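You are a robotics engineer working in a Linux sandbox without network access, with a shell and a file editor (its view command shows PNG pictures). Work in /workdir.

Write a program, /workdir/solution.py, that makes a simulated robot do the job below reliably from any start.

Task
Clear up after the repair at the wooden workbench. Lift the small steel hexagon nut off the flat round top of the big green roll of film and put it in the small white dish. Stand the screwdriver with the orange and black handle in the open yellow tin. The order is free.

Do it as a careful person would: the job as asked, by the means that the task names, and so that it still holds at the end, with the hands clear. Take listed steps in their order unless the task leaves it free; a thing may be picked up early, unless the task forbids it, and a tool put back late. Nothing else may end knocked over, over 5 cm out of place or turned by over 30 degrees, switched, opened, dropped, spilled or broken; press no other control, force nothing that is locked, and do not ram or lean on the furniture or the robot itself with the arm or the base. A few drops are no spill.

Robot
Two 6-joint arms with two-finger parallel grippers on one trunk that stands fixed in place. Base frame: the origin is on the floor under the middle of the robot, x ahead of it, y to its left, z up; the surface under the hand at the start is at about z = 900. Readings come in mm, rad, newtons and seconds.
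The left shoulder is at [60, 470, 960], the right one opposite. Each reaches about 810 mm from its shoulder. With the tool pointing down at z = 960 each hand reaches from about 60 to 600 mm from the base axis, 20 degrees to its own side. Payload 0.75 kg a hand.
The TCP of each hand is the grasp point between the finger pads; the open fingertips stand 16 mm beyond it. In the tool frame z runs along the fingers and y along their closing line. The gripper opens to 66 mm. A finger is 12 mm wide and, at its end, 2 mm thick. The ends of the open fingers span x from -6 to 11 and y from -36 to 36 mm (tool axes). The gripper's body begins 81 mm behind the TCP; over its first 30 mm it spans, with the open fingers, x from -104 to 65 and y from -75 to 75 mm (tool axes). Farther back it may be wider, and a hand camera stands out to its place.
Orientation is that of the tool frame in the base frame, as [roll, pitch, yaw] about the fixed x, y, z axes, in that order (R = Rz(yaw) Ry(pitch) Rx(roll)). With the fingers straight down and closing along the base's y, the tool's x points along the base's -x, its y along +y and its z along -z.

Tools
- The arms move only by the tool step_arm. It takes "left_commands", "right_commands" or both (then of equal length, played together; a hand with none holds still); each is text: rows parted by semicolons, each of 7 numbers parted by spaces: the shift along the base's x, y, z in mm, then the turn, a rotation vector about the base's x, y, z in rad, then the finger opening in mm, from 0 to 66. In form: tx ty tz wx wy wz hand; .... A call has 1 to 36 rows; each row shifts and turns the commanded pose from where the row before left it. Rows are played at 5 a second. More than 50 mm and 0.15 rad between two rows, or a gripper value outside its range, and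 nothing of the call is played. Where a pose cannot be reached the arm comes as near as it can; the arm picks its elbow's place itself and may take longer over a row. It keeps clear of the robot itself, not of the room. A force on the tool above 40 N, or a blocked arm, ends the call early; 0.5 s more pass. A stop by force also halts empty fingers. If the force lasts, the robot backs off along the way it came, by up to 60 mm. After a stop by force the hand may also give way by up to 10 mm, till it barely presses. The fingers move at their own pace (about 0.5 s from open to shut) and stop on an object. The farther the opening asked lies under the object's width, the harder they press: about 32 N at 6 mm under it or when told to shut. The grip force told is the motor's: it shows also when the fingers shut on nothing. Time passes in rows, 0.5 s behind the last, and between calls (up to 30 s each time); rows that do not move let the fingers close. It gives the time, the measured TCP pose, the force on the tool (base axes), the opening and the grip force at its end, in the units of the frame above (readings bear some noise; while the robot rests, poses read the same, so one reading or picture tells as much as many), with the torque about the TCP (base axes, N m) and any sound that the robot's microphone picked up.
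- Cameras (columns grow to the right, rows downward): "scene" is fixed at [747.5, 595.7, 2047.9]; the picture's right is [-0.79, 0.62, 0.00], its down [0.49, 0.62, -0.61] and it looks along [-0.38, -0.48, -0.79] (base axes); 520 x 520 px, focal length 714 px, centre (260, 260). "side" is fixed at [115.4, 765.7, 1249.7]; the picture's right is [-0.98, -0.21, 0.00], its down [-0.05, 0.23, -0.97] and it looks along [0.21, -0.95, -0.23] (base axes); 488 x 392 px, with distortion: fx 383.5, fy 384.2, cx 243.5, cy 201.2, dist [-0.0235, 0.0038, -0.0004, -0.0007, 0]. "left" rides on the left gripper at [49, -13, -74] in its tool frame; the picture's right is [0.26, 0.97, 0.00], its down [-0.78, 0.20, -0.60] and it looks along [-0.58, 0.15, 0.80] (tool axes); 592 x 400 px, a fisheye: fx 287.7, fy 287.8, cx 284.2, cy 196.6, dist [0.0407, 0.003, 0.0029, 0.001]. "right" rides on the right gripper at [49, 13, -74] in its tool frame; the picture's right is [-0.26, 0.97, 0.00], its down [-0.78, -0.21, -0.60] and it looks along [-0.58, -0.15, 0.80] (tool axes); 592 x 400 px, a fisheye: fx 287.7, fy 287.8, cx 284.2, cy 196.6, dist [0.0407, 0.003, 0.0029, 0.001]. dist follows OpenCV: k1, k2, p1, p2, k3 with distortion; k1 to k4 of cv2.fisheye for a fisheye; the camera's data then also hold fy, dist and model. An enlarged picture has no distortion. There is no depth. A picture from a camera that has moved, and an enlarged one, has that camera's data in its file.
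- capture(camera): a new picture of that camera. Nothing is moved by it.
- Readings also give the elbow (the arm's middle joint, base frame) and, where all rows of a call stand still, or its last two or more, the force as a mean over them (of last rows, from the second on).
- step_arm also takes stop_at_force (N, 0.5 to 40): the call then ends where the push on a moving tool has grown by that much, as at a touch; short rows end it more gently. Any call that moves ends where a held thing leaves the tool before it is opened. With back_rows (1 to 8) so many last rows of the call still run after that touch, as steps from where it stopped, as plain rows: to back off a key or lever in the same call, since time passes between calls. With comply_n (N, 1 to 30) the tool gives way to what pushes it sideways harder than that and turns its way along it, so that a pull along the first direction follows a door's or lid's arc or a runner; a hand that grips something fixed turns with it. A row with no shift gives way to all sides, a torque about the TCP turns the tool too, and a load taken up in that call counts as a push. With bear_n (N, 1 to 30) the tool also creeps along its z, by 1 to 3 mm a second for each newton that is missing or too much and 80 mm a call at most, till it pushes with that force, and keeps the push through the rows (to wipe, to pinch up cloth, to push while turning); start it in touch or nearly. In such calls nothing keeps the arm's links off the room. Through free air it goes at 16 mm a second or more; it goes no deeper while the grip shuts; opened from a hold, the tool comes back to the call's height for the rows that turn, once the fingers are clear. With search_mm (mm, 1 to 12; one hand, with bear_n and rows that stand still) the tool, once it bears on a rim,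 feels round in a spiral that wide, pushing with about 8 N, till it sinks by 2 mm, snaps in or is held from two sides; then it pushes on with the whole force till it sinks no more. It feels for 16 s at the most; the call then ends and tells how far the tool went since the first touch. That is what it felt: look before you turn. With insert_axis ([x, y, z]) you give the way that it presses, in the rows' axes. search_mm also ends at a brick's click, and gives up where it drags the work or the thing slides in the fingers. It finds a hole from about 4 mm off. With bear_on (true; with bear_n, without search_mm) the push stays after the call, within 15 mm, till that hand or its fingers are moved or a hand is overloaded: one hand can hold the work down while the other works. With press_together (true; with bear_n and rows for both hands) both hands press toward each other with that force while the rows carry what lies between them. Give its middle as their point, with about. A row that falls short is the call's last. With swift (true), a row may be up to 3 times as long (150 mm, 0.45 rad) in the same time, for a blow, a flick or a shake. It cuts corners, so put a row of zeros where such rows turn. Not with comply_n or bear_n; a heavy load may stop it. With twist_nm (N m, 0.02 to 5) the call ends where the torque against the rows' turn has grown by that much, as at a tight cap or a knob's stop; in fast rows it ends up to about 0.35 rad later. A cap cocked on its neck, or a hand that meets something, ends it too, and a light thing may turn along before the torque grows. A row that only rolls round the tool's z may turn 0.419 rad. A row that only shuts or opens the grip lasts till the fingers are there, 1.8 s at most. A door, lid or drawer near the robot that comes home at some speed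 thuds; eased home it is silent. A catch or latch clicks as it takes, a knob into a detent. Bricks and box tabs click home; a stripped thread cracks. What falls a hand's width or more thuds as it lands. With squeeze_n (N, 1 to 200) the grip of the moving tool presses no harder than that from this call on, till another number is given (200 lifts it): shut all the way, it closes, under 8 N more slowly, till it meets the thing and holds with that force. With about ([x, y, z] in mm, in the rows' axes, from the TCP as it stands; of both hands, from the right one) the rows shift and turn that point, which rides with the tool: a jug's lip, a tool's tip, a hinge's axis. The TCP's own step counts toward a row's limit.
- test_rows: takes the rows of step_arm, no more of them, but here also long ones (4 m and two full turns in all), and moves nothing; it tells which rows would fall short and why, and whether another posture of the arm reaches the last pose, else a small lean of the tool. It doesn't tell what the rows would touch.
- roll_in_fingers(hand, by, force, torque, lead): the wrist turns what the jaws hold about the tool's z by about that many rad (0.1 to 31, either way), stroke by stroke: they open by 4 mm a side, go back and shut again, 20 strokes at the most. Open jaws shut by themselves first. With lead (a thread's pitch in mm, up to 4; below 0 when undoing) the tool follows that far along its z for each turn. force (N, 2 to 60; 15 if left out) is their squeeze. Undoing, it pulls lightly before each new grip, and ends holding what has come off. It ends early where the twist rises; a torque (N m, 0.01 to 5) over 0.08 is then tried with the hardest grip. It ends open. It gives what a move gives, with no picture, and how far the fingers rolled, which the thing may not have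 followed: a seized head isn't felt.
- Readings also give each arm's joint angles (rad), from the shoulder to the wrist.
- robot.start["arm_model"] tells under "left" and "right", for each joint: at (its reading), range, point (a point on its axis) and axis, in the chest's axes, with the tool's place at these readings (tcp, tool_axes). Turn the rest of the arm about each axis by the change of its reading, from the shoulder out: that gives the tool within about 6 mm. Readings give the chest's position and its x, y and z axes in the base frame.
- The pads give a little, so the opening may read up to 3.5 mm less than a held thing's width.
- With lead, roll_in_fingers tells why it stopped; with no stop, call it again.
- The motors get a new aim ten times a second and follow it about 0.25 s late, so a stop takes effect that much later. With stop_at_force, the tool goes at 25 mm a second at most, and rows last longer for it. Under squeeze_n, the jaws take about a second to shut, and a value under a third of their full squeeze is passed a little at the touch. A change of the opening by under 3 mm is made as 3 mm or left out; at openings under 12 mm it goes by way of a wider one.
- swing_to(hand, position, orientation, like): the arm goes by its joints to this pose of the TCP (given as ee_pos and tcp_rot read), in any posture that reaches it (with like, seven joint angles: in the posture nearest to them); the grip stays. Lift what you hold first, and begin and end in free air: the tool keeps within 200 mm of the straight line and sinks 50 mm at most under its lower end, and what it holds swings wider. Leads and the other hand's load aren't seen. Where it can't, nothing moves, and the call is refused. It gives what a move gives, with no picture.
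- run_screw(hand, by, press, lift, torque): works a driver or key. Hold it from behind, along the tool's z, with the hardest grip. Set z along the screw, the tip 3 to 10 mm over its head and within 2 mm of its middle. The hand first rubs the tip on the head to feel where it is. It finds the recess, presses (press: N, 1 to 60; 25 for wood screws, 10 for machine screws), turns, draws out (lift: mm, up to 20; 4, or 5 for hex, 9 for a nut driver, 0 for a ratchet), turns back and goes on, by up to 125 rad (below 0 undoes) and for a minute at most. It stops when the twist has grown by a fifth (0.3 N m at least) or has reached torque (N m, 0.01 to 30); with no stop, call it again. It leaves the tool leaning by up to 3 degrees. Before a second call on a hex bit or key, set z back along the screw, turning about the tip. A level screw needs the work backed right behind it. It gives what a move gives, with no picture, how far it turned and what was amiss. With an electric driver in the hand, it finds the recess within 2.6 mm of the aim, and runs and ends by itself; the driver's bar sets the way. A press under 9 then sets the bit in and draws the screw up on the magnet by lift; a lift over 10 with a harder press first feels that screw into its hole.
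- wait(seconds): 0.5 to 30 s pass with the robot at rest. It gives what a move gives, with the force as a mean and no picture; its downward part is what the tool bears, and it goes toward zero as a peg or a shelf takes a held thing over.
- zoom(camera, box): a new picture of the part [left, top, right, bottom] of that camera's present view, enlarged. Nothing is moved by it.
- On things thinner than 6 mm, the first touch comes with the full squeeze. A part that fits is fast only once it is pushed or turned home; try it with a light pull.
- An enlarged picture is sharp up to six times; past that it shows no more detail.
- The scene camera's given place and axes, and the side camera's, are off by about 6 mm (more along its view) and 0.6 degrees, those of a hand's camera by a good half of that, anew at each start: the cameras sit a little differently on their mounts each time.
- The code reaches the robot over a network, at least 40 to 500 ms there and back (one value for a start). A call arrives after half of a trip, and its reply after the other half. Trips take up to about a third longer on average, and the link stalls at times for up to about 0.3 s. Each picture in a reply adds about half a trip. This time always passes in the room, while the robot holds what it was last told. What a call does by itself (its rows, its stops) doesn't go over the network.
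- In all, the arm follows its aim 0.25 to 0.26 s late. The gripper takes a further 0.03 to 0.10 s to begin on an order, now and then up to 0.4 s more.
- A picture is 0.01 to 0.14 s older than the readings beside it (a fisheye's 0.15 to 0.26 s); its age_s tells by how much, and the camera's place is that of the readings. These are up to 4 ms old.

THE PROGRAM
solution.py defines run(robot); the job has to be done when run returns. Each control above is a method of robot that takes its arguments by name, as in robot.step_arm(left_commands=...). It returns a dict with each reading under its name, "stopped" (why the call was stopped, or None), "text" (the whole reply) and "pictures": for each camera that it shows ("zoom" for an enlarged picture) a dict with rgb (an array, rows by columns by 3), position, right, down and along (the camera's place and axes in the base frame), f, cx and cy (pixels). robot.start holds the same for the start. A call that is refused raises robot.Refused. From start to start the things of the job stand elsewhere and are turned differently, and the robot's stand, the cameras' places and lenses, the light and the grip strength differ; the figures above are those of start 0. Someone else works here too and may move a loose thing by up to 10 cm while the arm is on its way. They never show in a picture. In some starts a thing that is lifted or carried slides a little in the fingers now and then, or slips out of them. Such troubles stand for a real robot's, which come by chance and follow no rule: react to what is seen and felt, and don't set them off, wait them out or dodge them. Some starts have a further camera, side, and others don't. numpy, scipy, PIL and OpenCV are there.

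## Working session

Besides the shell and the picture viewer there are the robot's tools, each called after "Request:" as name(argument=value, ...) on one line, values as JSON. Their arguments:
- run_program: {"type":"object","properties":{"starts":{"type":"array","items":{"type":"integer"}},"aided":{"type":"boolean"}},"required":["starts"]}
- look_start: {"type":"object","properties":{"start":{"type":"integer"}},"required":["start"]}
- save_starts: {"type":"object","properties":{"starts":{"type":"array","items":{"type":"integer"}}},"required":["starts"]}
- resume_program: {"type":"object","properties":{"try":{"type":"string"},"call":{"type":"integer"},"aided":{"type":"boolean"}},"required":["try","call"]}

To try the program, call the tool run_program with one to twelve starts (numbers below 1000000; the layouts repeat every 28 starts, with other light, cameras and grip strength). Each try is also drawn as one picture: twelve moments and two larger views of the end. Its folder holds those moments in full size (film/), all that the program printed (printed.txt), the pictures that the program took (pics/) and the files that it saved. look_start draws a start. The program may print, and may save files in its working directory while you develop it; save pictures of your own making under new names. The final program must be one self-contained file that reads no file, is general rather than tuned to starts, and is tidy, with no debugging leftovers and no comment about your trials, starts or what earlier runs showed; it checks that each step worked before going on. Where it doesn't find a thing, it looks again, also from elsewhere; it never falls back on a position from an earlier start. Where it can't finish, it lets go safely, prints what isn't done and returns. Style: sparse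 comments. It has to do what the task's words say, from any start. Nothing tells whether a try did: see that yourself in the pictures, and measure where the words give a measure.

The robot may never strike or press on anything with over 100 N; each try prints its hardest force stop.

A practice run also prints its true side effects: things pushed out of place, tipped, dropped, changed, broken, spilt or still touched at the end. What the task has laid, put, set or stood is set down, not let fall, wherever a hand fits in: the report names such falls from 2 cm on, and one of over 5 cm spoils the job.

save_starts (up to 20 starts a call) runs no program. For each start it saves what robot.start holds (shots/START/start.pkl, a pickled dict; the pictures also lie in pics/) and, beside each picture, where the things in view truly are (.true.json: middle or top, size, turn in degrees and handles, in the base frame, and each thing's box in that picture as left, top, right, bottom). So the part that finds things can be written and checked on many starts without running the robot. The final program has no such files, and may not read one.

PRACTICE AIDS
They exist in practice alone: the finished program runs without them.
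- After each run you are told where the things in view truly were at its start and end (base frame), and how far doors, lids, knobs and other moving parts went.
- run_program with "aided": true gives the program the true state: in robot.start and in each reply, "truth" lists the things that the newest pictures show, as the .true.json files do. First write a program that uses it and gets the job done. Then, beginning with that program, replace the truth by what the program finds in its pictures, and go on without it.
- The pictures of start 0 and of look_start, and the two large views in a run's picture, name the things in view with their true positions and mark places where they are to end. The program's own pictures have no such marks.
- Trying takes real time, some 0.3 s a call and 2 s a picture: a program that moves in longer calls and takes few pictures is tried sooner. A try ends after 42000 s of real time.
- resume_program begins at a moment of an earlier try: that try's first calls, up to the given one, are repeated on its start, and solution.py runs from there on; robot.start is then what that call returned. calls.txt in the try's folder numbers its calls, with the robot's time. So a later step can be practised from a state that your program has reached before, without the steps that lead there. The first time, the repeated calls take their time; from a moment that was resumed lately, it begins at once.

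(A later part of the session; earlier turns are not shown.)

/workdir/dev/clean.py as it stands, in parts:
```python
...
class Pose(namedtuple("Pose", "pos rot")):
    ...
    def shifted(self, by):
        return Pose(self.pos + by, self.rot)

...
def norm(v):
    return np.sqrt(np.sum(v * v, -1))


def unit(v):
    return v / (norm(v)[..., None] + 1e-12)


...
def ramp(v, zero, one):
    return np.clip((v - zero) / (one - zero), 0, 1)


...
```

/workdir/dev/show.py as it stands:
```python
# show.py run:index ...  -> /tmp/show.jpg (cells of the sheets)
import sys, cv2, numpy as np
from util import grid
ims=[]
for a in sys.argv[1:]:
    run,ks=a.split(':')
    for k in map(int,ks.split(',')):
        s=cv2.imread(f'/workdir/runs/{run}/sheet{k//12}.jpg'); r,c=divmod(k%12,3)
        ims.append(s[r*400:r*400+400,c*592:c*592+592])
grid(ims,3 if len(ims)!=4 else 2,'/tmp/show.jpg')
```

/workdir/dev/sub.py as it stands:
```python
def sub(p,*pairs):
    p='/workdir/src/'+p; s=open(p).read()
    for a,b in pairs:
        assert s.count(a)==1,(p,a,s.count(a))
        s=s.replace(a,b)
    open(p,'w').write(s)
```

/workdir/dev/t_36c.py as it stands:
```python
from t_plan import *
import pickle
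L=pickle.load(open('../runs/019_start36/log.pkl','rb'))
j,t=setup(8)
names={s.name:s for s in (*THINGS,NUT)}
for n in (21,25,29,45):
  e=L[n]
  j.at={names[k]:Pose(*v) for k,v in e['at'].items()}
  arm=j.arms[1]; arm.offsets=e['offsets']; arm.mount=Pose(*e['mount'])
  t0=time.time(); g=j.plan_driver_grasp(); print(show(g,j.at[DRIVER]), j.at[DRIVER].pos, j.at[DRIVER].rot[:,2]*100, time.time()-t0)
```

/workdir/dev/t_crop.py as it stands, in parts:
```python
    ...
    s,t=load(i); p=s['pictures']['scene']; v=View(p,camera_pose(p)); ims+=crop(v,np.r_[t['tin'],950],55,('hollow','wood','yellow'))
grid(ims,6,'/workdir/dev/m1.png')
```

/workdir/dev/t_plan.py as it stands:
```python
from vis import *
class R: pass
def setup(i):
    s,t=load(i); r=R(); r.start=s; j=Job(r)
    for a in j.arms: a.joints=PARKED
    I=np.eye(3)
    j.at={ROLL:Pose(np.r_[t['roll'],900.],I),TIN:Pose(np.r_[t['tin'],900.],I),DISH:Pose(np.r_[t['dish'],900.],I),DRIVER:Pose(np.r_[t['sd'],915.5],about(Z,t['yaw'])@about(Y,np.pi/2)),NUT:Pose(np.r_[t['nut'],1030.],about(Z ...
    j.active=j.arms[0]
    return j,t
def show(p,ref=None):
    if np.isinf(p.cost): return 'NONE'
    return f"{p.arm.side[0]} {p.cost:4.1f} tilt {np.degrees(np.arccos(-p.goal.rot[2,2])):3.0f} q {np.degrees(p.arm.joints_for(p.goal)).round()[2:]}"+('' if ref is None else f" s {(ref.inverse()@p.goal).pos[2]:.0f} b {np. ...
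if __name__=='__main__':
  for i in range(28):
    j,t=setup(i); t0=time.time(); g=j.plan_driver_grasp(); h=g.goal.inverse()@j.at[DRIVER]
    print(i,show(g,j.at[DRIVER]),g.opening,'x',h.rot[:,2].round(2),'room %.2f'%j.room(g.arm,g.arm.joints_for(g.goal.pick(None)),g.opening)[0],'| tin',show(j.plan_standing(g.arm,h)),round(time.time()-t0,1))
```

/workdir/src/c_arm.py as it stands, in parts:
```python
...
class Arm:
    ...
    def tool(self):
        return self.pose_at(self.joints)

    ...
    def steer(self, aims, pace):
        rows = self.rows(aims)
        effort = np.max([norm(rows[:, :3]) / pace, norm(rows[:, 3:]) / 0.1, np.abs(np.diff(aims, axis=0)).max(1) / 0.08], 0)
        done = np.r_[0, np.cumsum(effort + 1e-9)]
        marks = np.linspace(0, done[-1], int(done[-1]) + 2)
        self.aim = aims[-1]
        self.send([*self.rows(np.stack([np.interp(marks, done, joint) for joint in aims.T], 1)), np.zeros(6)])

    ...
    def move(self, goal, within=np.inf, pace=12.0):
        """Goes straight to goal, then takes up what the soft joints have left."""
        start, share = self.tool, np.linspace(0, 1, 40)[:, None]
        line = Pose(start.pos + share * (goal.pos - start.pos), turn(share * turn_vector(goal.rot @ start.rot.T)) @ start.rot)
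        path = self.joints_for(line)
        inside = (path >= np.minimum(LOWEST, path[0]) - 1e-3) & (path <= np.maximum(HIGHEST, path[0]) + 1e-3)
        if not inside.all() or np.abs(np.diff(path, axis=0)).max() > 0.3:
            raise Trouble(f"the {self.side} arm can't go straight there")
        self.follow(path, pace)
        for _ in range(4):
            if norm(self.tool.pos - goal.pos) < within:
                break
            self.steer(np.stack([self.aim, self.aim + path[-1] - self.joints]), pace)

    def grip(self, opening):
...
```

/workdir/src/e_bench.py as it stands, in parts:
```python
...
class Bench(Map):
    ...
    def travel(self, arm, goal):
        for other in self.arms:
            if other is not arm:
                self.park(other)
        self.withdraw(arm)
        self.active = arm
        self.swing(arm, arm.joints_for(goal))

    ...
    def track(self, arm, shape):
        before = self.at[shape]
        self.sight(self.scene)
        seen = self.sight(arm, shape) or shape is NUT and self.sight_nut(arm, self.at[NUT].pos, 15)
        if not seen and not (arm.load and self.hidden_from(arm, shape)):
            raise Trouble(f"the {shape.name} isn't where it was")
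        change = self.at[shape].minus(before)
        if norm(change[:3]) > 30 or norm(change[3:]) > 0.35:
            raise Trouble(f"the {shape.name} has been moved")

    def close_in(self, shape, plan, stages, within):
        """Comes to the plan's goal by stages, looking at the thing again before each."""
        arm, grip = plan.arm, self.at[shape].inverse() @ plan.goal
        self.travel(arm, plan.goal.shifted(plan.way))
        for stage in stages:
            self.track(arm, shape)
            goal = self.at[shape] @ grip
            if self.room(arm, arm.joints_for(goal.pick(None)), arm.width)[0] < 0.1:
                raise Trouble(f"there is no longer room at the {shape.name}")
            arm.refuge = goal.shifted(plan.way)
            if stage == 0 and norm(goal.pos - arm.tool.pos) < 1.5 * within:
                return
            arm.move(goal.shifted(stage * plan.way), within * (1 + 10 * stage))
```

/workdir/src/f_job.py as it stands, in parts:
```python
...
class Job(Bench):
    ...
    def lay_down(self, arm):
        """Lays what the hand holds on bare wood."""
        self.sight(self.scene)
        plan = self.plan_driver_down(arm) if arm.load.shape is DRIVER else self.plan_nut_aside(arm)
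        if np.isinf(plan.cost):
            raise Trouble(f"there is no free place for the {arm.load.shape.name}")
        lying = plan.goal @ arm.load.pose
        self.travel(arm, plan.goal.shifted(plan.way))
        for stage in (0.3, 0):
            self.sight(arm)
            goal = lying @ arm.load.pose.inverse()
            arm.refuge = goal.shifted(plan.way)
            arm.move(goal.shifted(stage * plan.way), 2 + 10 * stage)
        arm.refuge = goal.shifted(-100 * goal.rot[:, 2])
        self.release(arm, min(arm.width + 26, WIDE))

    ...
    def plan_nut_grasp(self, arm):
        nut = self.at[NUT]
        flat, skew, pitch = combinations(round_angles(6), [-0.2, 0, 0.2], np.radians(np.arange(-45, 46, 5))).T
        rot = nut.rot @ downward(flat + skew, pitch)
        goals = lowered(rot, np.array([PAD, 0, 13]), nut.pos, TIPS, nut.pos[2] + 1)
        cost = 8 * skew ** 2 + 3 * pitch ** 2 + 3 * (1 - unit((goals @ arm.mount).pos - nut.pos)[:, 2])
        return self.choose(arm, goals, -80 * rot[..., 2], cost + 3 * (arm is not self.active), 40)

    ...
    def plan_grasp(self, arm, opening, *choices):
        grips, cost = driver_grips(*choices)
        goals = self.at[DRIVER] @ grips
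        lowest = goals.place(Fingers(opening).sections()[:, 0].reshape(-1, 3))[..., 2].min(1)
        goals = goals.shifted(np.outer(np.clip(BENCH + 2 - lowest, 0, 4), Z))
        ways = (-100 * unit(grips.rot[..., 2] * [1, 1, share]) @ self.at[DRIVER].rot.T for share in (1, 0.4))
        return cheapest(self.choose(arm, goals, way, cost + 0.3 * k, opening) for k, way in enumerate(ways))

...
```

```bash
cd /workdir && for r in runs/01[789]_* runs/020_*; do echo -n "$r: "; grep "load s" $r/log.txt | sed -E 's/.*err //' | head -6 | tr -s ' ' | tr '\n' ' '; echo; done; cd dev; python3 show.py 020_start36:33,35,43,47 020_start19:25,29 020_start17:5,7,13
```

```text
runs/017_start0: [ 1.6 -2.5 -1.9] [ 4.1 -5.8 2.9] [ 3.3 -6. 3.6] [ 4. -4.8 4.3] [ 3.9 -4.8 3.4] 
runs/017_start1: [ 2. -1.2 -1. ] [ 3.3 -3.5 4.1] [ 3.7 -4. 4.3] [ 3.7 -3.1 3.9] [ 3.5 -2. 3.5] 
runs/017_start2: [ 4.1 5. -1. ] [ 8.4 6.7 -2.5] [ 7.9 4.5 -0.5] [ 8.9 5.1 -0.8] [6.7 4. 0.2] 
runs/017_start4: [ 1.5 -3.2 -3.2] [ 2.6 -3.3 3.5] [ 2.7 -3.2 4.6] [ 5. -5.4 1. ] [ 5.1 -6.4 1.5] 
runs/017_start5: [-0.1 -2.9 0.2] [ 0.1 -1. 3.6] [ 0.1 -1.3 3.9] [ 2. -1.3 4. ] [ 1.9 -1.2 4.2] 
runs/017_start6: [-2.4 -4.7 -1. ] [-1.1 -0.5 3. ] [-2.3 0.1 5. ] [-2. 1.6 5.5] [-2.4 3. 6.4] 
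runs/017_start7: 
runs/017_start9: [ 1. -0.3 -2.2] [3.3 0.9 4.8] [3.3 1.4 5.8] [3.4 1.1 5.6] [4.2 1.6 5.5] 
runs/018_start11: [-1.6 -1.5 -9.3] [-2.8 -1.5 -9. ] [ -0.5 -0.6 -10.3] [ 0.3 -1. -10.7] [ 1.2 -0.8 -12. ] [ 1.6 -1.3 -11.7] 
runs/018_start20: [-1.5 -5.2 4.3] [-4.7 -8.6 2.5] [-3.8 -8.9 -2.6] [-6.7 -4.8 -8. ] [-1.2 -1.1 -1.8] [-0.6 0.5 -1.2] 
runs/018_start21: [ 1.2 -0.2 -1.2] [ 1.9 -2.5 3.7] [ 1.6 -3. 4. ] [ 3.1 -2.2 3.7] [ 1.6 -1. 1.5] 
runs/018_start25: [-2.4 -1.5 -1.5] [-2.8 -4. -4. ] [-3.3 -3.9 -3.7] [-2.9 -3. -2.8] [-4.5 2.6 -0.1] [-5. 3.2 0.9] 
runs/018_start7: [-3. -8.5 -2.2] [-3.6 -9.7 7.2] [ -3.5 -10.4 8. ] [-3.8 -9.6 7.6] [-4.1 -8.6 7.7] 
runs/018_start8: 
runs/019_start10: [ 0.1 0.5 -2.6] [ 0.9 1.4 -4.8] [ 1.4 1.8 -5.5] [ 1.4 0.1 -2.6] [ 3.1 -2.4 1.9] [ 3.4 -2.5 2.6] 
runs/019_start11: [ 5.8 -2.1 -3.4] [ 4.5 -2.8 -4.3] [ 4.4 -3.6 -5.7] [ 3.2 -2.9 -2.3] [ 7.8 -5.1 1. ] [ 6.8 -4.9 2.3] 
runs/019_start12: [ 2. 2.2 -1.7] [-0.5 4.7 2.6] [-0.4 5.8 2.2] [0.3 6.6 1.8] [0.5 4.8 2.4] 
runs/019_start13: [-4.3 -2.2 -2. ] [-0.5 -4.1 -0.7] [-0.3 -4.7 0.8] [ 0.3 -3.9 2.4] [-0.8 -3.2 2.8] 
runs/019_start14: [-2. -2.5 -2.9] [ 1.8 -3.3 1.3] [ 1.7 -3.7 2.6] [ 2. -2.8 2.5] [ 2.4 -1.4 1.2] 
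runs/019_start36: 
runs/020_start17: [-0.2 -4.6 1.9] [ 0.5 -5. 7.3] [ 2.1 -4.4 6. ] [ 2.8 -4.3 6.5] [ 3.3 -3.5 6.9] 
runs/020_start18: [ 0.7 -6.3 -2.6] [ 5.9 -7. -0.5] [ 6.1 -6.9 -0.7] [ 5.4 -7.2 0.6] [ 5. -6.8 0.6] 
runs/020_start19: [ 1.3 -1.4 -0.1] [ 4.3 -0.8 0.8] [ 3.8 -0.7 1.8] [ 3.9 -0.5 1.8] [ 4.8 -0.5 2.1] 
runs/020_start36: 
```

View /tmp/show.jpg

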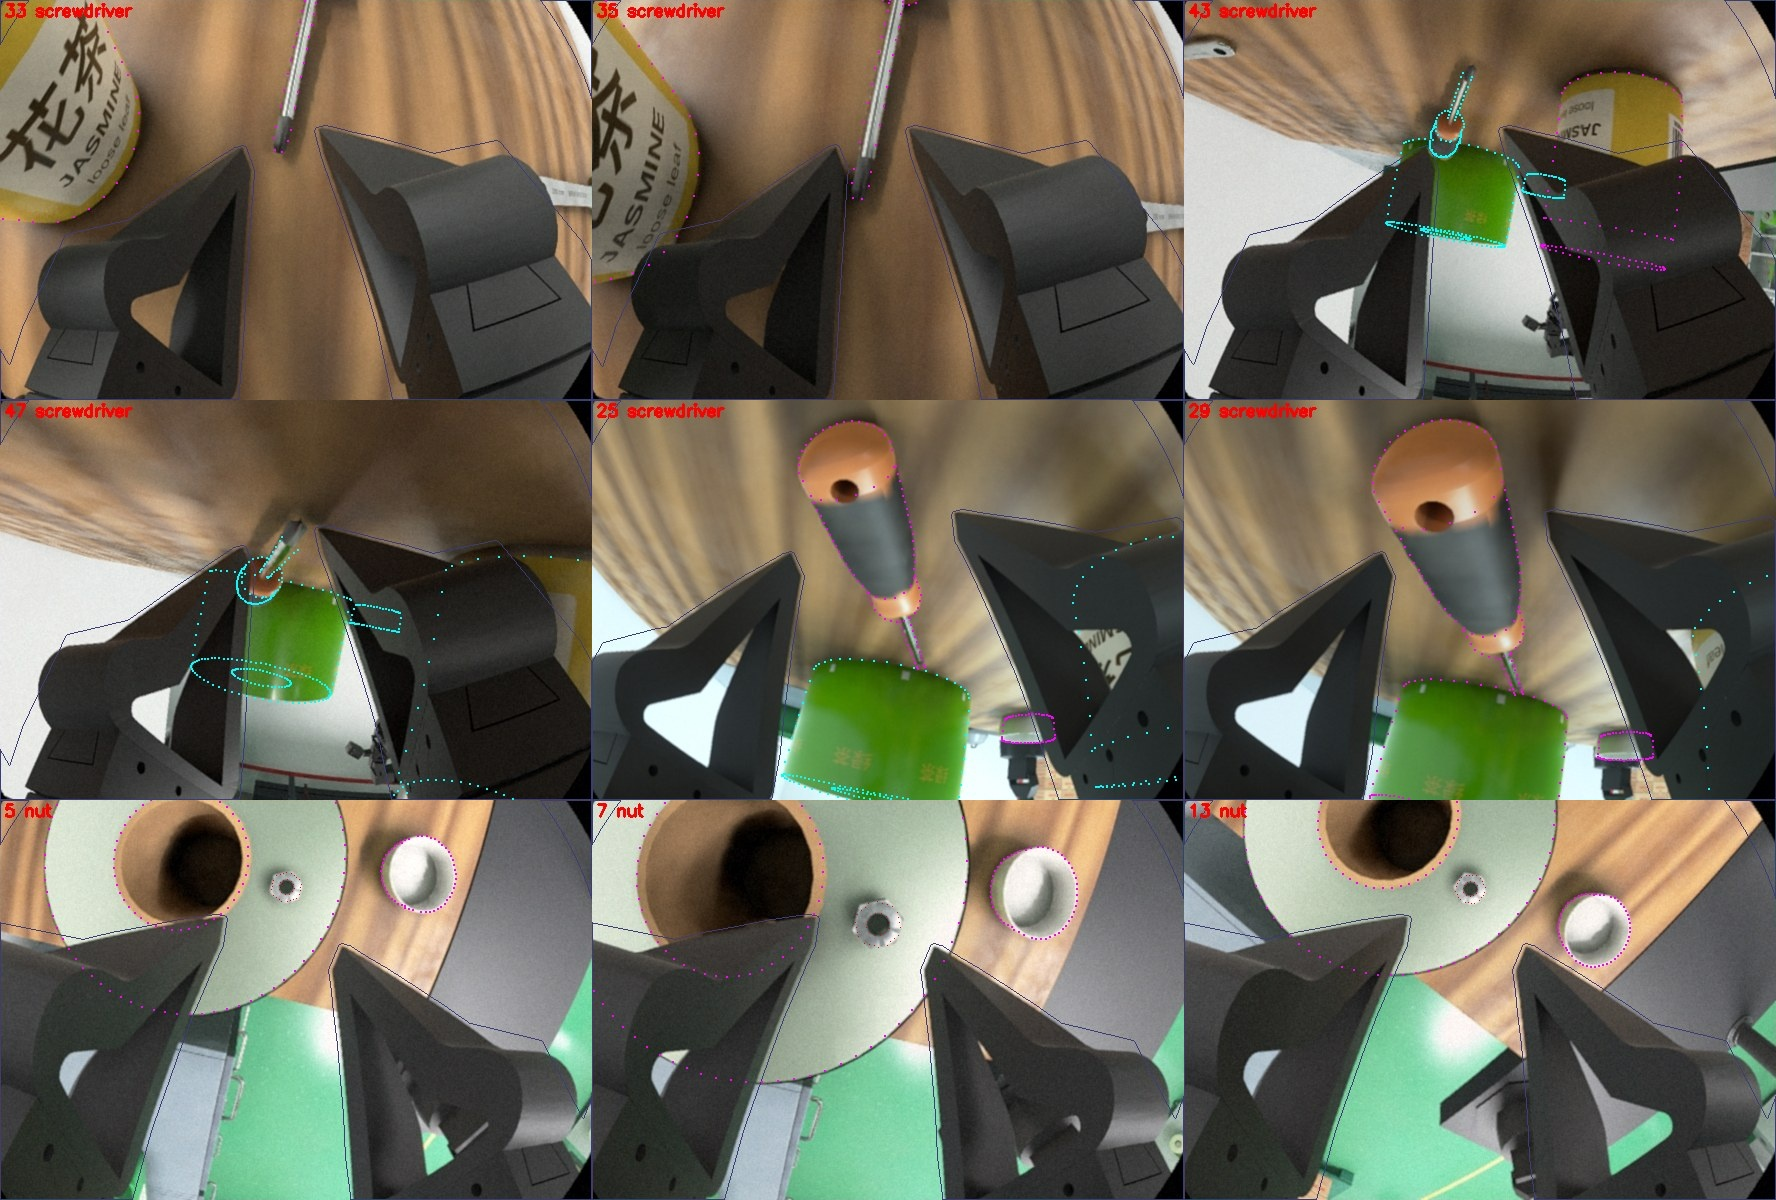

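```bash
cd /workdir && cat runs/01[789]_*/log.txt runs/020_*/log.txt | grep "move by" | sed -E 's/.* x([0-9]) left.*/\1/' | sort | uniq -c; grep -H "move by" runs/01[789]_*/log.txt runs/020_*/log.txt | grep -E " x[45] " | sed -E 's/runs.//; s/.log.txt//; s/  +/ /g' | cut -c1-190
```

```text
    344 1
     17 2
      6 3
      2 4
     52 5
017_start0:[32.6] move by [ -0.4 -5.2 -21.3] x5 left [-0.6 -1.1 1.3] lag [ 3. 15. 1. 6. 3. -8.] [-2. -5. 3. 0. -2. 5.] w 40.1
017_start1:[43.9] move by [ 6.4 -8.6 -17.3] x5 left [1.5 1.4 3.5] lag [ 3. -2. 4. -1. 9. 3.] [ 14. -25. 13. 8. -22. -15.] w 39.4
017_start1:[49.9] move by [-1.3 -0.4 -2.5] x5 left [-0.5 -0.9 2.3] lag [ 11. -22. -1. 13. -12. -17.] [ 7. -31. -7. 5. -20. 18.] w 40.2
017_start1:[55.8] move by [ 0.6 1.1 -2. ] x5 left [-0.9 -1.1 2.2] lag [ 3. -34. -8. 7. -22. 14.] [ -2. -42. -16. -9. -23. 19.] w 40.6
017_start2:[40.1] move by [ 1.5 -9.8 -18. ] x5 left [0.2 0.3 2. ] lag [ 7. 11. -10. -4. 6. 7.] [ 6. -6. -5. 5. -5. 4.] w 40.3
017_start2:[57.3] move by [ 0.4 -0.1 -7.9] x5 left [-0.4 0.6 -2.2] lag [-4. 1. -8. 4. 14. -3.] [-3. 20. 4. -1. 3. 1.] w 15.2
017_start4:[48.9] move by [ 15. -6.1 -15.5] x5 left [-0.8 1.2 3.1] lag [-5. 7. 12. 5. 3. -4.] [ -2. 1. -0. 3. -10. -9.] w 40.2
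017_start4:[54.2] move by [ 0.6 -1.2 -3. ] x5 left [ 0.6 -0.2 2.8] lag [ 1. -4. -2. -6. -2. 1.] [ -1. -21. 4. 6. -17. -12.] w 40.2
017_start4:[59.4] move by [-0.7 -0.2 -2.9] x5 left [-0.2 0.1 2.8] lag [ -2. -23. -2. 8. -12. -12.] [ -3. -31. -16. 7. -6. -11.] w 40.2
017_start5:[31.5] move by [ 1.2 -11.4 -24.2] x4 left [-0.2 0.2 1.4] lag [5. 1. 0. 5. 6. 3.] [ 7. -7. 4. 1. -8. 9.] w 40.6
017_start6:[72.0] move by [-1.8 1.4 -9.3] x5 left [-1.4 1.2 -1.6] lag [ 0. 12. -9. 3. 8. 1.] [-1. 14. 11. 7. 2. -9.] w 15.4
017_start6:[175.8] move by [ 0.2 -2.5 -17.6] x5 left [-1.6 0.1 4.8] lag [ 9. 33. -10. -14. 5. 16.] [ 14. -11. -3. 8. -11. 8.] w 32.2
017_start7:[29.9] move by [ -3.4 -7.1 -23.4] x5 left [-0.5 -0.7 2.7] lag [ 2. 35. -2. 6. 7. 1.] [-4. -1. 11. 9. 2. -1.] w 40.1
017_start7:[37.1] move by [-0.4 1.1 -2.6] x5 left [-0.7 -0.6 1.6] lag [-3. 6. -1. -2. 5. 2.] [-13. -4. -3. -1. -16. 13.] w 40.8
017_start7:[105.0] move by [ 22.6 5.6 -22.9] x5 left [-0.5 -2.6 3.3] lag [ -7. -11. 35. -2. -8. -9.] [-21. -19. 12. 3. -16. -12.] w 58.1
017_start7:[153.4] move by [ 21.6 7.4 -21.5] x5 left [-1.3 -3.2 4. ] lag [-10. -9. 29. -3. -8. -3.] [-30. -26. 9. -8. -6. 1.] w 57.5
017_start7:[201.5] move by [ 22.4 5.3 -21.1] x5 left [-0.7 -3.3 4.3] lag [ -9. -13. 35. 0. -9. -1.] [-29. -23. 6. 8. -13. -18.] w 57.8
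017_start7:[366.4] move by [ 22.4 7.2 -21.7] x5 left [-1. -3.3 4.2] lag [-10. -10. 28. -5. -1. -4.] [-30. -26. 10. 6. -5. -6.] w 57.5
017_start7:[414.6] move by [ 21.7 6.2 -21.9] x5 left [-1.6 -4.1 4.2] lag [-12. -19. 41. -0. -6. -6.] [-36. -34. 17. -1. -15. -17.] w 58.1
017_start9:[40.5] move by [ 3. -12.4 -19. ] x5 left [ 0.8 -0.6 2.7] lag [ 0. -2. 17. 8. -4. -7.] [ 4. -7. -5. -10. -2. 13.] w 39.8
017_start9:[45.9] move by [-1.4 0.7 -2.6] x5 left [-1.7 0.4 2.4] lag [ 3. 7. 2. -9. -13. 6.] [ -2. -14. 4. -1. -1. 12.] w 39.8
017_start9:[51.2] move by [ 1.3 -0.2 -2.5] x5 left [-0.3 -0.6 2.6] lag [ -0. -12. 6. -10. -5. 6.] [ -6. -21. -11. -5. 6. -2.] w 39.6
017_start9:[65.9] move by [-1.3 -1.8 -8.7] x4 left [-0. -1.4 -0. ] lag [-1. -6. 9. 7. -1. -3.] [-2. 1. 17. 5. -7. -3.] w 16.8
018_start11:[40.9] move by [ 0.3 -1.7 -7.7] x5 left [ 0.5 0.8 -2.5] lag [ 0. -3. 6. 5. 0. -7.] [-0. 16. 5. -3. 12. -3.] w 15.2
018_start11:[96.4] move by [ 2. 3.1 -47. ] x5 left [ 1.2 -1.7 -4.9] lag [ -2. 14. -11. 9. 12. -4.] [ 1. 43. 2. -1. 8. 2.] w 25.4
018_start20:[37.5] move by [ 3.9 -10.5 -22. ] x5 left [0.7 2. 2.3] lag [ 7. -4. 6. 2. 0. 1.] [ 23. -22. 9. 6. -1. 3.] w 40.0
018_start20:[42.7] move by [-1. -1.9 -1.8] x5 left [0.8 0. 2. ] lag [ 26. -4. -10. 1. 10. 7.] [ 27. -17. -5. 1. -22. -1.] w 38.8
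018_start21:[24.0] move by [ -1.1 -9.6 -25. ] x5 left [-1. 0.5 1.2] lag [ 5. 7. -8. 1. 8. -5.] [11. -4. -2. 2. -7. -1.] w 40.6
018_start25:[41.5] move by [ -1.1 -4.9 -22.6] x5 left [-0.7 -0.5 1.9] lag [ 3. 41. -6. 5. 9. -6.] [-3. 18. 12. 1. -2. 1.] w 40.0
018_start25:[56.7] move by [ -1. -0.1 -42.7] x5 left [ 0. 1.4 -4.1] lag [ 1. 7. -6. 1. 10. 0.] [ 3. 42. 11. -3. 1. 3.] w 15.4
018_start25:[62.3] move by [-0.4 -1.3 -5.1] x5 left [-1.3 0.1 2.4] lag [ 5. 37. -0. -2. 6. 3.] [-2. 16. 18. -2. -4. 2.] w 15.4
018_start7:[29.9] move by [ -0.1 -6.8 -22.5] x5 left [-0.3 -0.3 1.7] lag [ -1. 6. -0. 12. 5. -10.] [-0. -5. -4. 0. 13. -3.] w 39.1
018_start7:[98.0] move by [ 23.4 4.3 -22.6] x5 left [ 0.6 -1.7 2.1] lag [-6. -5. 26. -2. -9. -7.] [-10. -5. 3. 5. -16. -11.] w 57.8
019_start10:[32.1] move by [ 3.7 -13.6 -18.9] x5 left [-2.2 0.3 1.9] lag [ 5. 18. -14. 4. 15. -11.] [ 5. 4. -4. -4. -7. -10.] w 39.9
019_start10:[38.9] move by [ 2.2 -0.3 -1.7] x5 left [-0.7 -0.1 1.3] lag [ 5. 0. -3. -6. -0. -2.] [ 4. -20. 17. -13. -8. 3.] w 40.3
019_start10:[68.7] move by [ 3.5 -0.9 -10. ] x5 left [ 0.3 -0.2 -2.1] lag [-0. 10. -2. -5. 3. 8.] [ 3. 30. -8. -0. 12. -0.] w 15.5
019_start10:[176.7] move by [ 8.4 -1.5 -34.7] x5 left [ 0.9 -2.9 -0.7] lag [5. 2. 2. 5. 2. 3.] [ 5. -0. 10. 19. 7. -3.] w 58.4
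019_start12:[71.5] move by [ 0.8 -5. -26.3] x5 left [1.1 1.3 2. ] lag [ 3. -4. -5. 7. 10. -9.] [ 13. -19. -4. 16. -0. -1.] w 40.4
019_start12:[78.8] move by [-0.8 -1.3 -2.4] x5 left [1. 1.1 2.2] lag [ 16. -26. -1. 20. -2. -5.] [ 30. -36. -12. 17. 4. -9.] w 40.2
019_start12:[86.0] move by [-0.9 -1. -2.1] x5 left [-0.5 -0.6 2.4] lag [ 29. -26. -17. 20. 3. -2.] [ 24. -41. -17. 25. -13. 11.] w 41.9
019_start13:[28.1] move by [ -2.1 -10.2 -26.1] x5 left [ 1. -0.3 0.8] lag [ 3. 0. -1. 2. 2. -1.] [13. -8. 1. 7. 2. 2.] w 39.9
019_start36:[32.0] move by [ 8.4 -12.4 -18.9] x5 left [0.9 0.3 1.2] lag [ 2. 6. 14. 5. -3. -4.] [ 9. 13. -6. -3. -14. 12.] w 40.8
020_start18:[48.1] move by [ 5.3 13.3 -17.4] x5 left [1.3 1.2 3.3] lag [-3. 0. 21. 4. 3. -6.] [ -0. 4. -16. -3. 6. 1.] w 39.9
020_start18:[54.4] move by [-1.1 -1.1 -2.2] x5 left [-1.6 -1. 2.1] lag [ 1. 5. -14. -3. -6. -2.] [ 1. -12. -7. 4. -9. -18.] w 40.4
020_start18:[60.8] move by [ 1.6 0.7 -1.9] x5 left [-0.1 0.2 1.6] lag [ 2. -19. -8. 2. -2. -10.] [ 1. -28. -9. 10. -1. -5.] w 39.4
020_start18:[78.9] move by [-0.6 2.8 -8.8] x5 left [-1.4 1.1 -1.6] lag [-0. -3. 15. -2. -1. -3.] [ 4. 16. 10. -5. 6. 0.] w 15.3
020_start19:[28.9] move by [ -0.4 -7.6 -18. ] x5 left [-1.5 0. 1.9] lag [ 2. 42. -13. 8. 15. -7.] [-5. 12. 15. 9. -0. -2.] w 39.9
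020_start19:[44.5] move by [-0.5 -1.8 -9.5] x5 left [ 0.3 0.6 -1.9] lag [-2. -1. -5. 9. 15. -8.] [-7. 5. 11. 5. -5. -8.] w 15.3
020_start19:[88.6] move by [ 3.7 12.9 -26.8] x5 left [ 1.8 -1.8 2.9] lag [-11. 3. -1. 7. 14. -7.] [-22. -14. -7. -5. 12. -8.] w 58.4
020_start19:[93.8] move by [-1.3 2.3 -3.1] x5 left [ 1.6 -2.1 3. ] lag [-26. -22. -1. -7. 7. -8.] [-40. -38. -10. -16. 16. -13.] w 58.4
020_start19:[122.8] move by [ 2.9 12.8 -32.1] x5 left [ 0.9 -0.8 2.9] lag [ -6. -19. 25. 1. -4. -2.] [-12. -29. 7. -5. 5. 0.] w 58.8
020_start36:[48.4] move by [ 7.8 -12.7 -16.7] x5 left [ 1.6 -0.1 1.3] lag [ 3. -3. 27. 3. -2. -4.] [ 9. 8. -4. 3. -0. 7.] w 39.8
020_start36:[118.1] move by [ 5.6 23.7 -16.4] x5 left [ 2. -1.8 4.6] lag [-10. -20. 46. -0. -9. -9.] [-26. -29. 18. 18. -12. 2.] w 26.9
020_start36:[125.1] move by [-1.8 2.1 -3.8] x5 left [ 1.6 -2.1 3.9] lag [-29. -37. 21. 16. -17. -4.] [-43. -62. 25. 19. -26. -15.] w 26.4
```

```bash
cd /workdir/dev && cat > /tmp/p.py <<'EOF'
import sys; sys.path.insert(0,'/workdir/dev')
from sub import sub
sub('c_arm.py',
 ('''        """Goes straight to goal, then takes up what the soft joints have left."""''',
  '''        """Goes straight to goal, takes up what the soft joints have left and tells whether it got there."""'''),
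 ('''        for _ in range(4):
            if norm(self.tool.pos - goal.pos) < within:
                break
            self.steer(np.stack([self.aim, self.aim + path[-1] - self.joints]), pace)
''','''        lag = self.joints - self.aim
        for nudges_left in (4, 3, 2, 1, 0):
            if norm(self.tool.pos - goal.pos) < within:
                return True
            eased = self.joints - lag
            self.steer(np.stack([self.aim, self.aim + path[-1] - self.joints if nudges_left else eased]), pace)
        return False
'''))
sub('e_bench.py',
 ('norm(change[3:]) > 0.35','norm(change[3:]) > 0.55'),
 ('''        self.travel(arm, plan.goal.shifted(plan.way))
        for stage in stages:''','''        self.travel(arm, plan.goal.shifted(plan.way))
        arrived = True
        for stage in stages:'''),
 ('''< 1.5 * within:
                return
            arm.move(''','''< (1.5 * within if arrived else 6):
                return
            arrived = arm.move('''))
sub('f_job.py',
 ('''TIPS, nut.pos[2] + 1)''','''TIPS, nut.pos[2] + 2)'''),
 ('''        ways = (-100 * unit(''','''        cost = cost + 2 * ramp(np.abs(unit((grips @ arm.mount).pos - grips.pos)[:, 2]), 0.85, 1)
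        ways = (-100 * unit('''))
EOF
python3 /tmp/p.py && cd .. && sh build.sh dev && cd dev && python3 t_36c.py; python3 t_plan.py; grep -n "" ../runs/020_start36/calls.txt | sed -n 60,90p | cut -c1-150
```

```text
r 22.5 tilt  46 q [38. 42. 70. 73.] s 94 b -45 [669.63 -95.99 915.34] [-16.42 -98.64  -0.8 ] 0.47821855545043945
r 20.5 tilt  46 q [43. 43. 65. 69.] s 94 b -45 [670.42 -96.52 915.27] [-16.39 -98.64  -0.96] 0.4696512222290039
r 19.2 tilt  46 q [43. 43. 65. 69.] s 94 b -45 [670.51 -96.58 915.24] [-16.16 -98.68  -1.15] 0.45888710021972656
r 21.4 tilt  51 q [  35.   49.   72. -107.] s 91 b -50 [670.92 -97.2  915.21] [-15.67 -98.74  -2.06] 0.4775562286376953
0 r  4.3 tilt  22 q [  37.   -8.   71. -111.] s -39 b -15 58 x [-0.97  0.   -0.26] room 2.00 | tin r  1.1 tilt  91 q [  94. -102.   72.  -42.] 0.4
1 r  1.2 tilt  13 q [  56.   -4.   72. -122.] s -53 b -10 58 x [-0.98  0.   -0.17] room 1.88 | tin r  0.4 tilt  80 q [98. 90. 68. 63.] 0.4
2 r  0.7 tilt  15 q [ 64. -14.  75.  71.] s -56 b 15 58 x [-0.97 -0.    0.26] room 1.08 | tin r  0.3 tilt  55 q [94. 56. 82. 78.] 0.6
3 l  1.0 tilt  20 q [94. -7. 48. 18.] s -57 b 20 58 x [-0.94  0.    0.34] room 1.89 | tin l  0.7 tilt  85 q [63. 97. 43. 61.] 0.5
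4 r  1.1 tilt   5 q [ 65.   3.  76. 147.] s -54 b -5 58 x [-1.    0.   -0.09] room 2.09 | tin r  0.5 tilt  78 q [ 73. -89.  43. -70.] 0.6
5 r  1.2 tilt  25 q [ 63. -23.  66.  54.] s -70 b 25 58 x [-0.91  0.    0.42] room 1.06 | tin r  0.4 tilt  85 q [108. 106.  56.  54.] 0.2
6 r  0.9 tilt  25 q [47. -3. 62. 17.] s -58 b 25 58 x [-0.91 -0.    0.42] room 1.85 | tin r  0.3 tilt  85 q [111.  85.  88.  52.] 0.1
7 l  3.0 tilt  38 q [ 49.  37.  70. -47.] s -62 b 35 58 x [-0.82 -0.    0.57] room 1.00 | tin l  0.4 tilt  75 q [ 86. -90.  39. -77.] 0.2
8 r 19.5 tilt  46 q [46. 43. 62. 67.] s 94 b -45 28 x [-0.61 -0.35 -0.71] room 0.47 | tin NONE 0.5
9 r  0.6 tilt  15 q [ 88.  10.  58. -39.] s -56 b 15 58 x [-0.97 -0.    0.26] room 1.97 | tin r  0.4 tilt  95 q [ 94. 129.  52.  41.] 0.4
10 r  1.6 tilt  17 q [  65.  -17.   81. -112.] s -53 b -15 58 x [-0.97 -0.   -0.26] room 1.12 | tin r  0.5 tilt  85 q [102.  89.  82.  62.] 0.4
11 r  9.1 tilt  31 q [  48.  -19.   60. -125.] s -5 b -30 58 x [-0.87  0.   -0.5 ] room 1.22 | tin NONE 0.4
12 r  2.1 tilt  16 q [ 60.   9.  69. 159.] s -53 b -15 58 x [-0.97  0.   -0.26] room 1.95 | tin r  0.8 tilt  85 q [102.  97.  70.  55.] 0.4
13 r  1.1 tilt  16 q [ 78.  16.  72. -33.] s -56 b 10 58 x [-0.98 -0.    0.17] room 0.99 | tin r  0.3 tilt  60 q [88. 60. 87. 76.] 0.3
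14 r  2.9 tilt  19 q [ 93. -19.  73. -15.] s -40 b -10 58 x [-0.98  0.   -0.17] room 0.86 | tin r  0.3 tilt  80 q [111.  92.  68.  59.] 0.4
15 r  0.7 tilt  11 q [60. -7. 74. 65.] s -56 b 10 58 x [-0.98 -0.    0.17] room 2.12 | tin r  0.3 tilt  60 q [90. 60. 87. 73.] 0.5
16 r  0.7 tilt  16 q [63. -8. 67. 17.] s -57 b 15 58 x [-0.97  0.    0.26] room 1.04 | tin r  0.3 tilt  95 q [92. 95. 91. 57.] 0.2
17 l  1.2 tilt  21 q [50. -7. 66. 43.] s -58 b 20 58 x [-0.94  0.    0.34] room 1.72 | tin l  0.6 tilt  86 q [  90. -116.   42.  -66.] 0.2
18 r  0.5 tilt   5 q [115.   3.  59. -34.] s -55 b 5 58 x [-1.   -0.    0.09] room 2.05 | tin r  0.4 tilt  65 q [84. 69. 63. 85.] 0.5
19 r  2.0 tilt  22 q [ 47.  15.  71. -92.] s -58 b 15 58 x [-0.97  0.    0.26] room 1.12 | tin r  0.3 tilt  95 q [112. 101.  85.  49.] 0.3
20 l  5.7 tilt  29 q [ 30. -21.  74.  81.] s -47 b 25 58 x [-0.91 -0.    0.42] room 1.32 | tin l  0.4 tilt  84 q [ 104. -117.   46.  -53.] 0.1
21 r  6.1 tilt  22 q [  34.   -5.   72. -118.] s -39 b -15 58 x [-0.97 -0.   -0.26] room 0.76 | tin r  1.1 tilt  91 q [ 114. -109.   70.  -32.] 0.9
22 r  0.6 tilt   5 q [92. -5. 68. 71.] s -55 b 5 58 x [-1.    0.    0.09] room 2.11 | tin r  0.4 tilt  65 q [77. 67. 79. 81.] 0.6
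23 r  1.2 tilt   6 q [ 68.  -6.  76. -76.] s -41 b -5 58 x [-1.    0.   -0.09] room 1.06 | tin r  0.3 tilt  75 q [110.  78.  81.  57.] 0.5
24 r  0.6 tilt  16 q [59. -7. 68. 43.] s -57 b 15 58 x [-0.97  0.    0.26] room 1.18 | tin r  0.3 tilt  55 q [92. 55. 86. 75.] 0.3
25 l  8.2 tilt  31 q [54. 29. 69. 94.] s -31 b -30 58 x [-0.87  0.   -0.5 ] room 1.06 | tin NONE 0.5
26 r  1.5 tilt  13 q [ 59.   5.  71. 118.] s -53 b -10 58 x [-0.98 -0.   -0.17] room 2.13 | tin r  0.7 tilt  88 q [ 72. 102.  53.  51.] 0.4
27 r  2.0 tilt  19 q [  45.   -3.   69. -133.] s -52 b -15 58 x [-0.97 -0.   -0.26] room 2.00 | tin r  0.4 tilt  85 q [ 83. 111.  40.  58.] 0.2
60:60 91.1 s step_arm
61:61 98.2 s step_arm
62:62 98.5 s capture
63:63 99.0 s capture
64:64 101.2 s step_arm
65:65 101.5 s capture
66:66 103.5 s step_arm
67:67 107.3 s step_arm
68:68 107.6 s capture
69:69 108.1 s capture
70:70 110.8 s step_arm
71:71 111.0 s capture
72:72 111.5 s capture
73:73 113.4 s step_arm
74:74 114.6 s step_arm
75:75 115.8 s step_arm
76:76 117.0 s step_arm
77:77 118.1 s step_arm
78:78 118.5 s capture
79:79 118.9 s capture
80:80 120.3 s step_arm
81:81 121.5 s step_arm
82:82 122.7 s step_arm
83:83 123.9 s step_arm
84:84 125.1 s step_arm
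85:85 125.3 s capture
86:86 125.8 s capture
87:87 127.2 s step_arm
88:88 128.4 s step_arm
89:89 129.6 s step_arm
90:90 130.8 s step_arm
```

Request:
run_program(starts=[36,64,92], aided=true)

```text
start 36: the program ran to its end; ended at 267 s after 185 calls; force stops 0; side effects: none; picture: runs/021_start36/film.png
truly, at the start (base frame, mm): nut middle [594.0, 130.0, 1034.0], turned -90.0 degrees; oven dish top [499.0, 167.0, 904.0], turned 167.0 degrees; cross screwdriver middle [665.0, -94.0, 915.0], turned -99.0 degrees; tea tin middle [548.0, -187.0, 952.0], turned 74.0 degrees
truly, at the end (base frame, mm): nut middle [498.0, 168.0, 908.0], turned -63.0 degrees; oven dish top [499.0, 167.0, 904.0], turned 167.0 degrees; cross screwdriver middle [671.0, -94.0, 915.0], turned -83.0 degrees; tea tin middle [548.0, -187.0, 952.0], turned 74.0 degrees; hex key middle [559.0, -350.0, 902.0], turned -70.0 degrees; scrubbing brush middle [517.0, -750.0, 942.0], turned 0.0 degrees; rubber mallet middle [559.0, -500.0, 929.0], turned 0.0 degrees; drying dish middle [499.0, 167.0, 915.0], turned 167.0 degrees
Trying again: the nut isn't where it was
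Done: the nut is in the dish
Trying again: the fingers have missed the screwdriver
Trying again: there is no longer room at the screwdriver
Trying again: the fingers have missed the screwdriver
Trying again: no hand gets at the screwdriver
Trying again: no hand gets at the screwdriver
Trying again: no hand gets at the screwdriver
Trying again: no hand gets at the screwdriver
Trying again: no hand gets at the screwdriver
Trying again: no hand gets at the screwdriver
Trying again: no hand gets at the screwdriver
Trying again: no hand gets at the screwdriver
Trying again: no hand gets at the screwdriver
Not done: the screwdriver stands in the tin
cpu 11 clock 266.7

start 64: the program ran to its end; ended at 189 s after 144 calls; force stops 0; side effects: fitter screwdriver is still touched; picture: runs/021_start64/film.png
truly, at the start (base frame, mm): nut middle [594.0, 130.0, 1034.0], turned -90.0 degrees; oven dish top [499.0, 167.0, 904.0], turned 167.0 degrees; cross screwdriver middle [665.0, -94.0, 915.0], turned -99.0 degrees; tea tin middle [548.0, -187.0, 952.0], turned 74.0 degrees
truly, at the end (base frame, mm): nut middle [500.0, 170.0, 908.0], turned 15.0 degrees; oven dish top [499.0, 167.0, 904.0], turned 167.0 degrees; cross screwdriver middle [639.0, -171.0, 944.0], turned -88.0 degrees; tea tin middle [548.0, -187.0, 952.0], turned 74.0 degrees; hex key middle [559.0, -350.0, 902.0], turned -70.0 degrees; rubber mallet middle [559.0, -500.0, 929.0], turned 0.0 degrees; seal jaw middle [759.0, -470.0, 920.0], turned -96.0 degrees; cartridge heater middle [838.0, -476.0, 906.0], turned -96.0 degrees; adjustable spanner middle [939.0, -200.0, 908.0], turned 0.0 degrees; film roll middle [659.0, 130.0, 965.0], turned -90.0 degrees; pull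 wheel middle [800.0, -640.0, 930.0], turned -96.0 degrees; drying dish middle [499.0, 167.0, 915.0], turned 167.0 degrees
Done: the nut is in the dish
Trying again: the fingers have missed the screwdriver
Trying again: the screwdriver isn't where it was
Trying again: there is no free place for the screwdriver
Trying again: the screwdriver doesn't show in the fingers
Trying again: the screwdriver doesn't show in the fingers
Trying again: the screwdriver doesn't show in the fingers
Trying again: there is no free place for the screwdriver
Trying again: there is no free place for the screwdriver
Trying again: the screwdriver doesn't show in the fingers
Trying again: there is no free place for the screwdriver
Trying again: there is no free place for the screwdriver
Trying again: there is no free place for the screwdriver
Not done: the screwdriver stands in the tin
Trying again: there is no free place for the screwdriver
Trying again: there is no free place for the screwdriver
Trying again: there is no free place for the screwdriver
Trying again: there is no free place for the screwdriver
Trying again: there is no free place for the screwdriver
Trying again: there is no free place for the screwdriver
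Trying again: there is no free place for the screwdriver
Trying again: there is no free place for the screwdriver
Not done: the hands are clear
cpu 12 clock 177.4

start 92: the program ran to its end; ended at 318 s after 242 calls; force stops 0; side effects: none; picture: runs/021_start92/film.png
truly, at the start (base frame, mm): nut middle [594.0, 130.0, 1034.0], turned -90.0 degrees; oven dish top [499.0, 167.0, 904.0], turned 167.0 degrees; cross screwdriver middle [665.0, -94.0, 915.0], turned -99.0 degrees; tea tin middle [548.0, -187.0, 952.0], turned 74.0 degrees; hex key middle [559.0, -350.0, 902.0], turned -70.0 degrees; scrubbing brush middle [517.0, -750.0, 942.0], turned 0.0 degrees; rubber mallet middle [559.0, -500.0, 929.0], turned 0.0 degrees; drying dish middle [499.0, 167.0, 915.0], turned 167.0 degrees
truly, at the end (base frame, mm): nut middle [500.0, 169.0, 908.0], turned -45.0 degrees; oven dish top [499.0, 167.0, 904.0], turned 167.0 degrees; cross screwdriver middle [561.0, -193.0, 994.0], turned 150.0 degrees; tea tin middle [549.0, -187.0, 952.0], turned 73.0 degrees; hex key middle [559.0, -350.0, 902.0], turned -70.0 degrees; scrubbing brush middle [517.0, -750.0, 942.0], turned 0.0 degrees; rubber mallet middle [559.0, -500.0, 929.0], turned 0.0 degrees; drying dish middle [499.0, 167.0, 915.0], turned 167.0 degrees
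Done: the nut is in the dish
Trying again: the fingers have missed the screwdriver
Trying again: the screwdriver isn't where it was
Trying again: the screwdriver isn't where it was
   STOP stopped in row 7 (right hand): the held thing left the tool; the commanded pose is now the measured one | ['left_contact_force: [1.1, -0.6, -0.2]', 'left_grip_force: 0.0', 'right_contact_force: [6.0, 1.2, 0.8]', 'right_grip_force: 23.2']
Trying again: the right arm was stopped: stopped in row 7 (right hand): the held thing left the tool; the commanded pose is now the measured one
   STOP stopped in row 9 (right hand): the held thing left the tool; the commanded pose is now the measured one | ['left_contact_force: [0.6, -0.5, -0.6]', 'left_grip_force: 0.0', 'right_contact_force: [16.1, 1.9, 4.0]', 'right_grip_force: 23.0']
Trying again: the right arm was stopped: stopped in row 9 (right hand): the held thing left the tool; the commanded pose is now the measured one
Done: the screwdriver stands in the tin
cpu 12 clock 318.4
```

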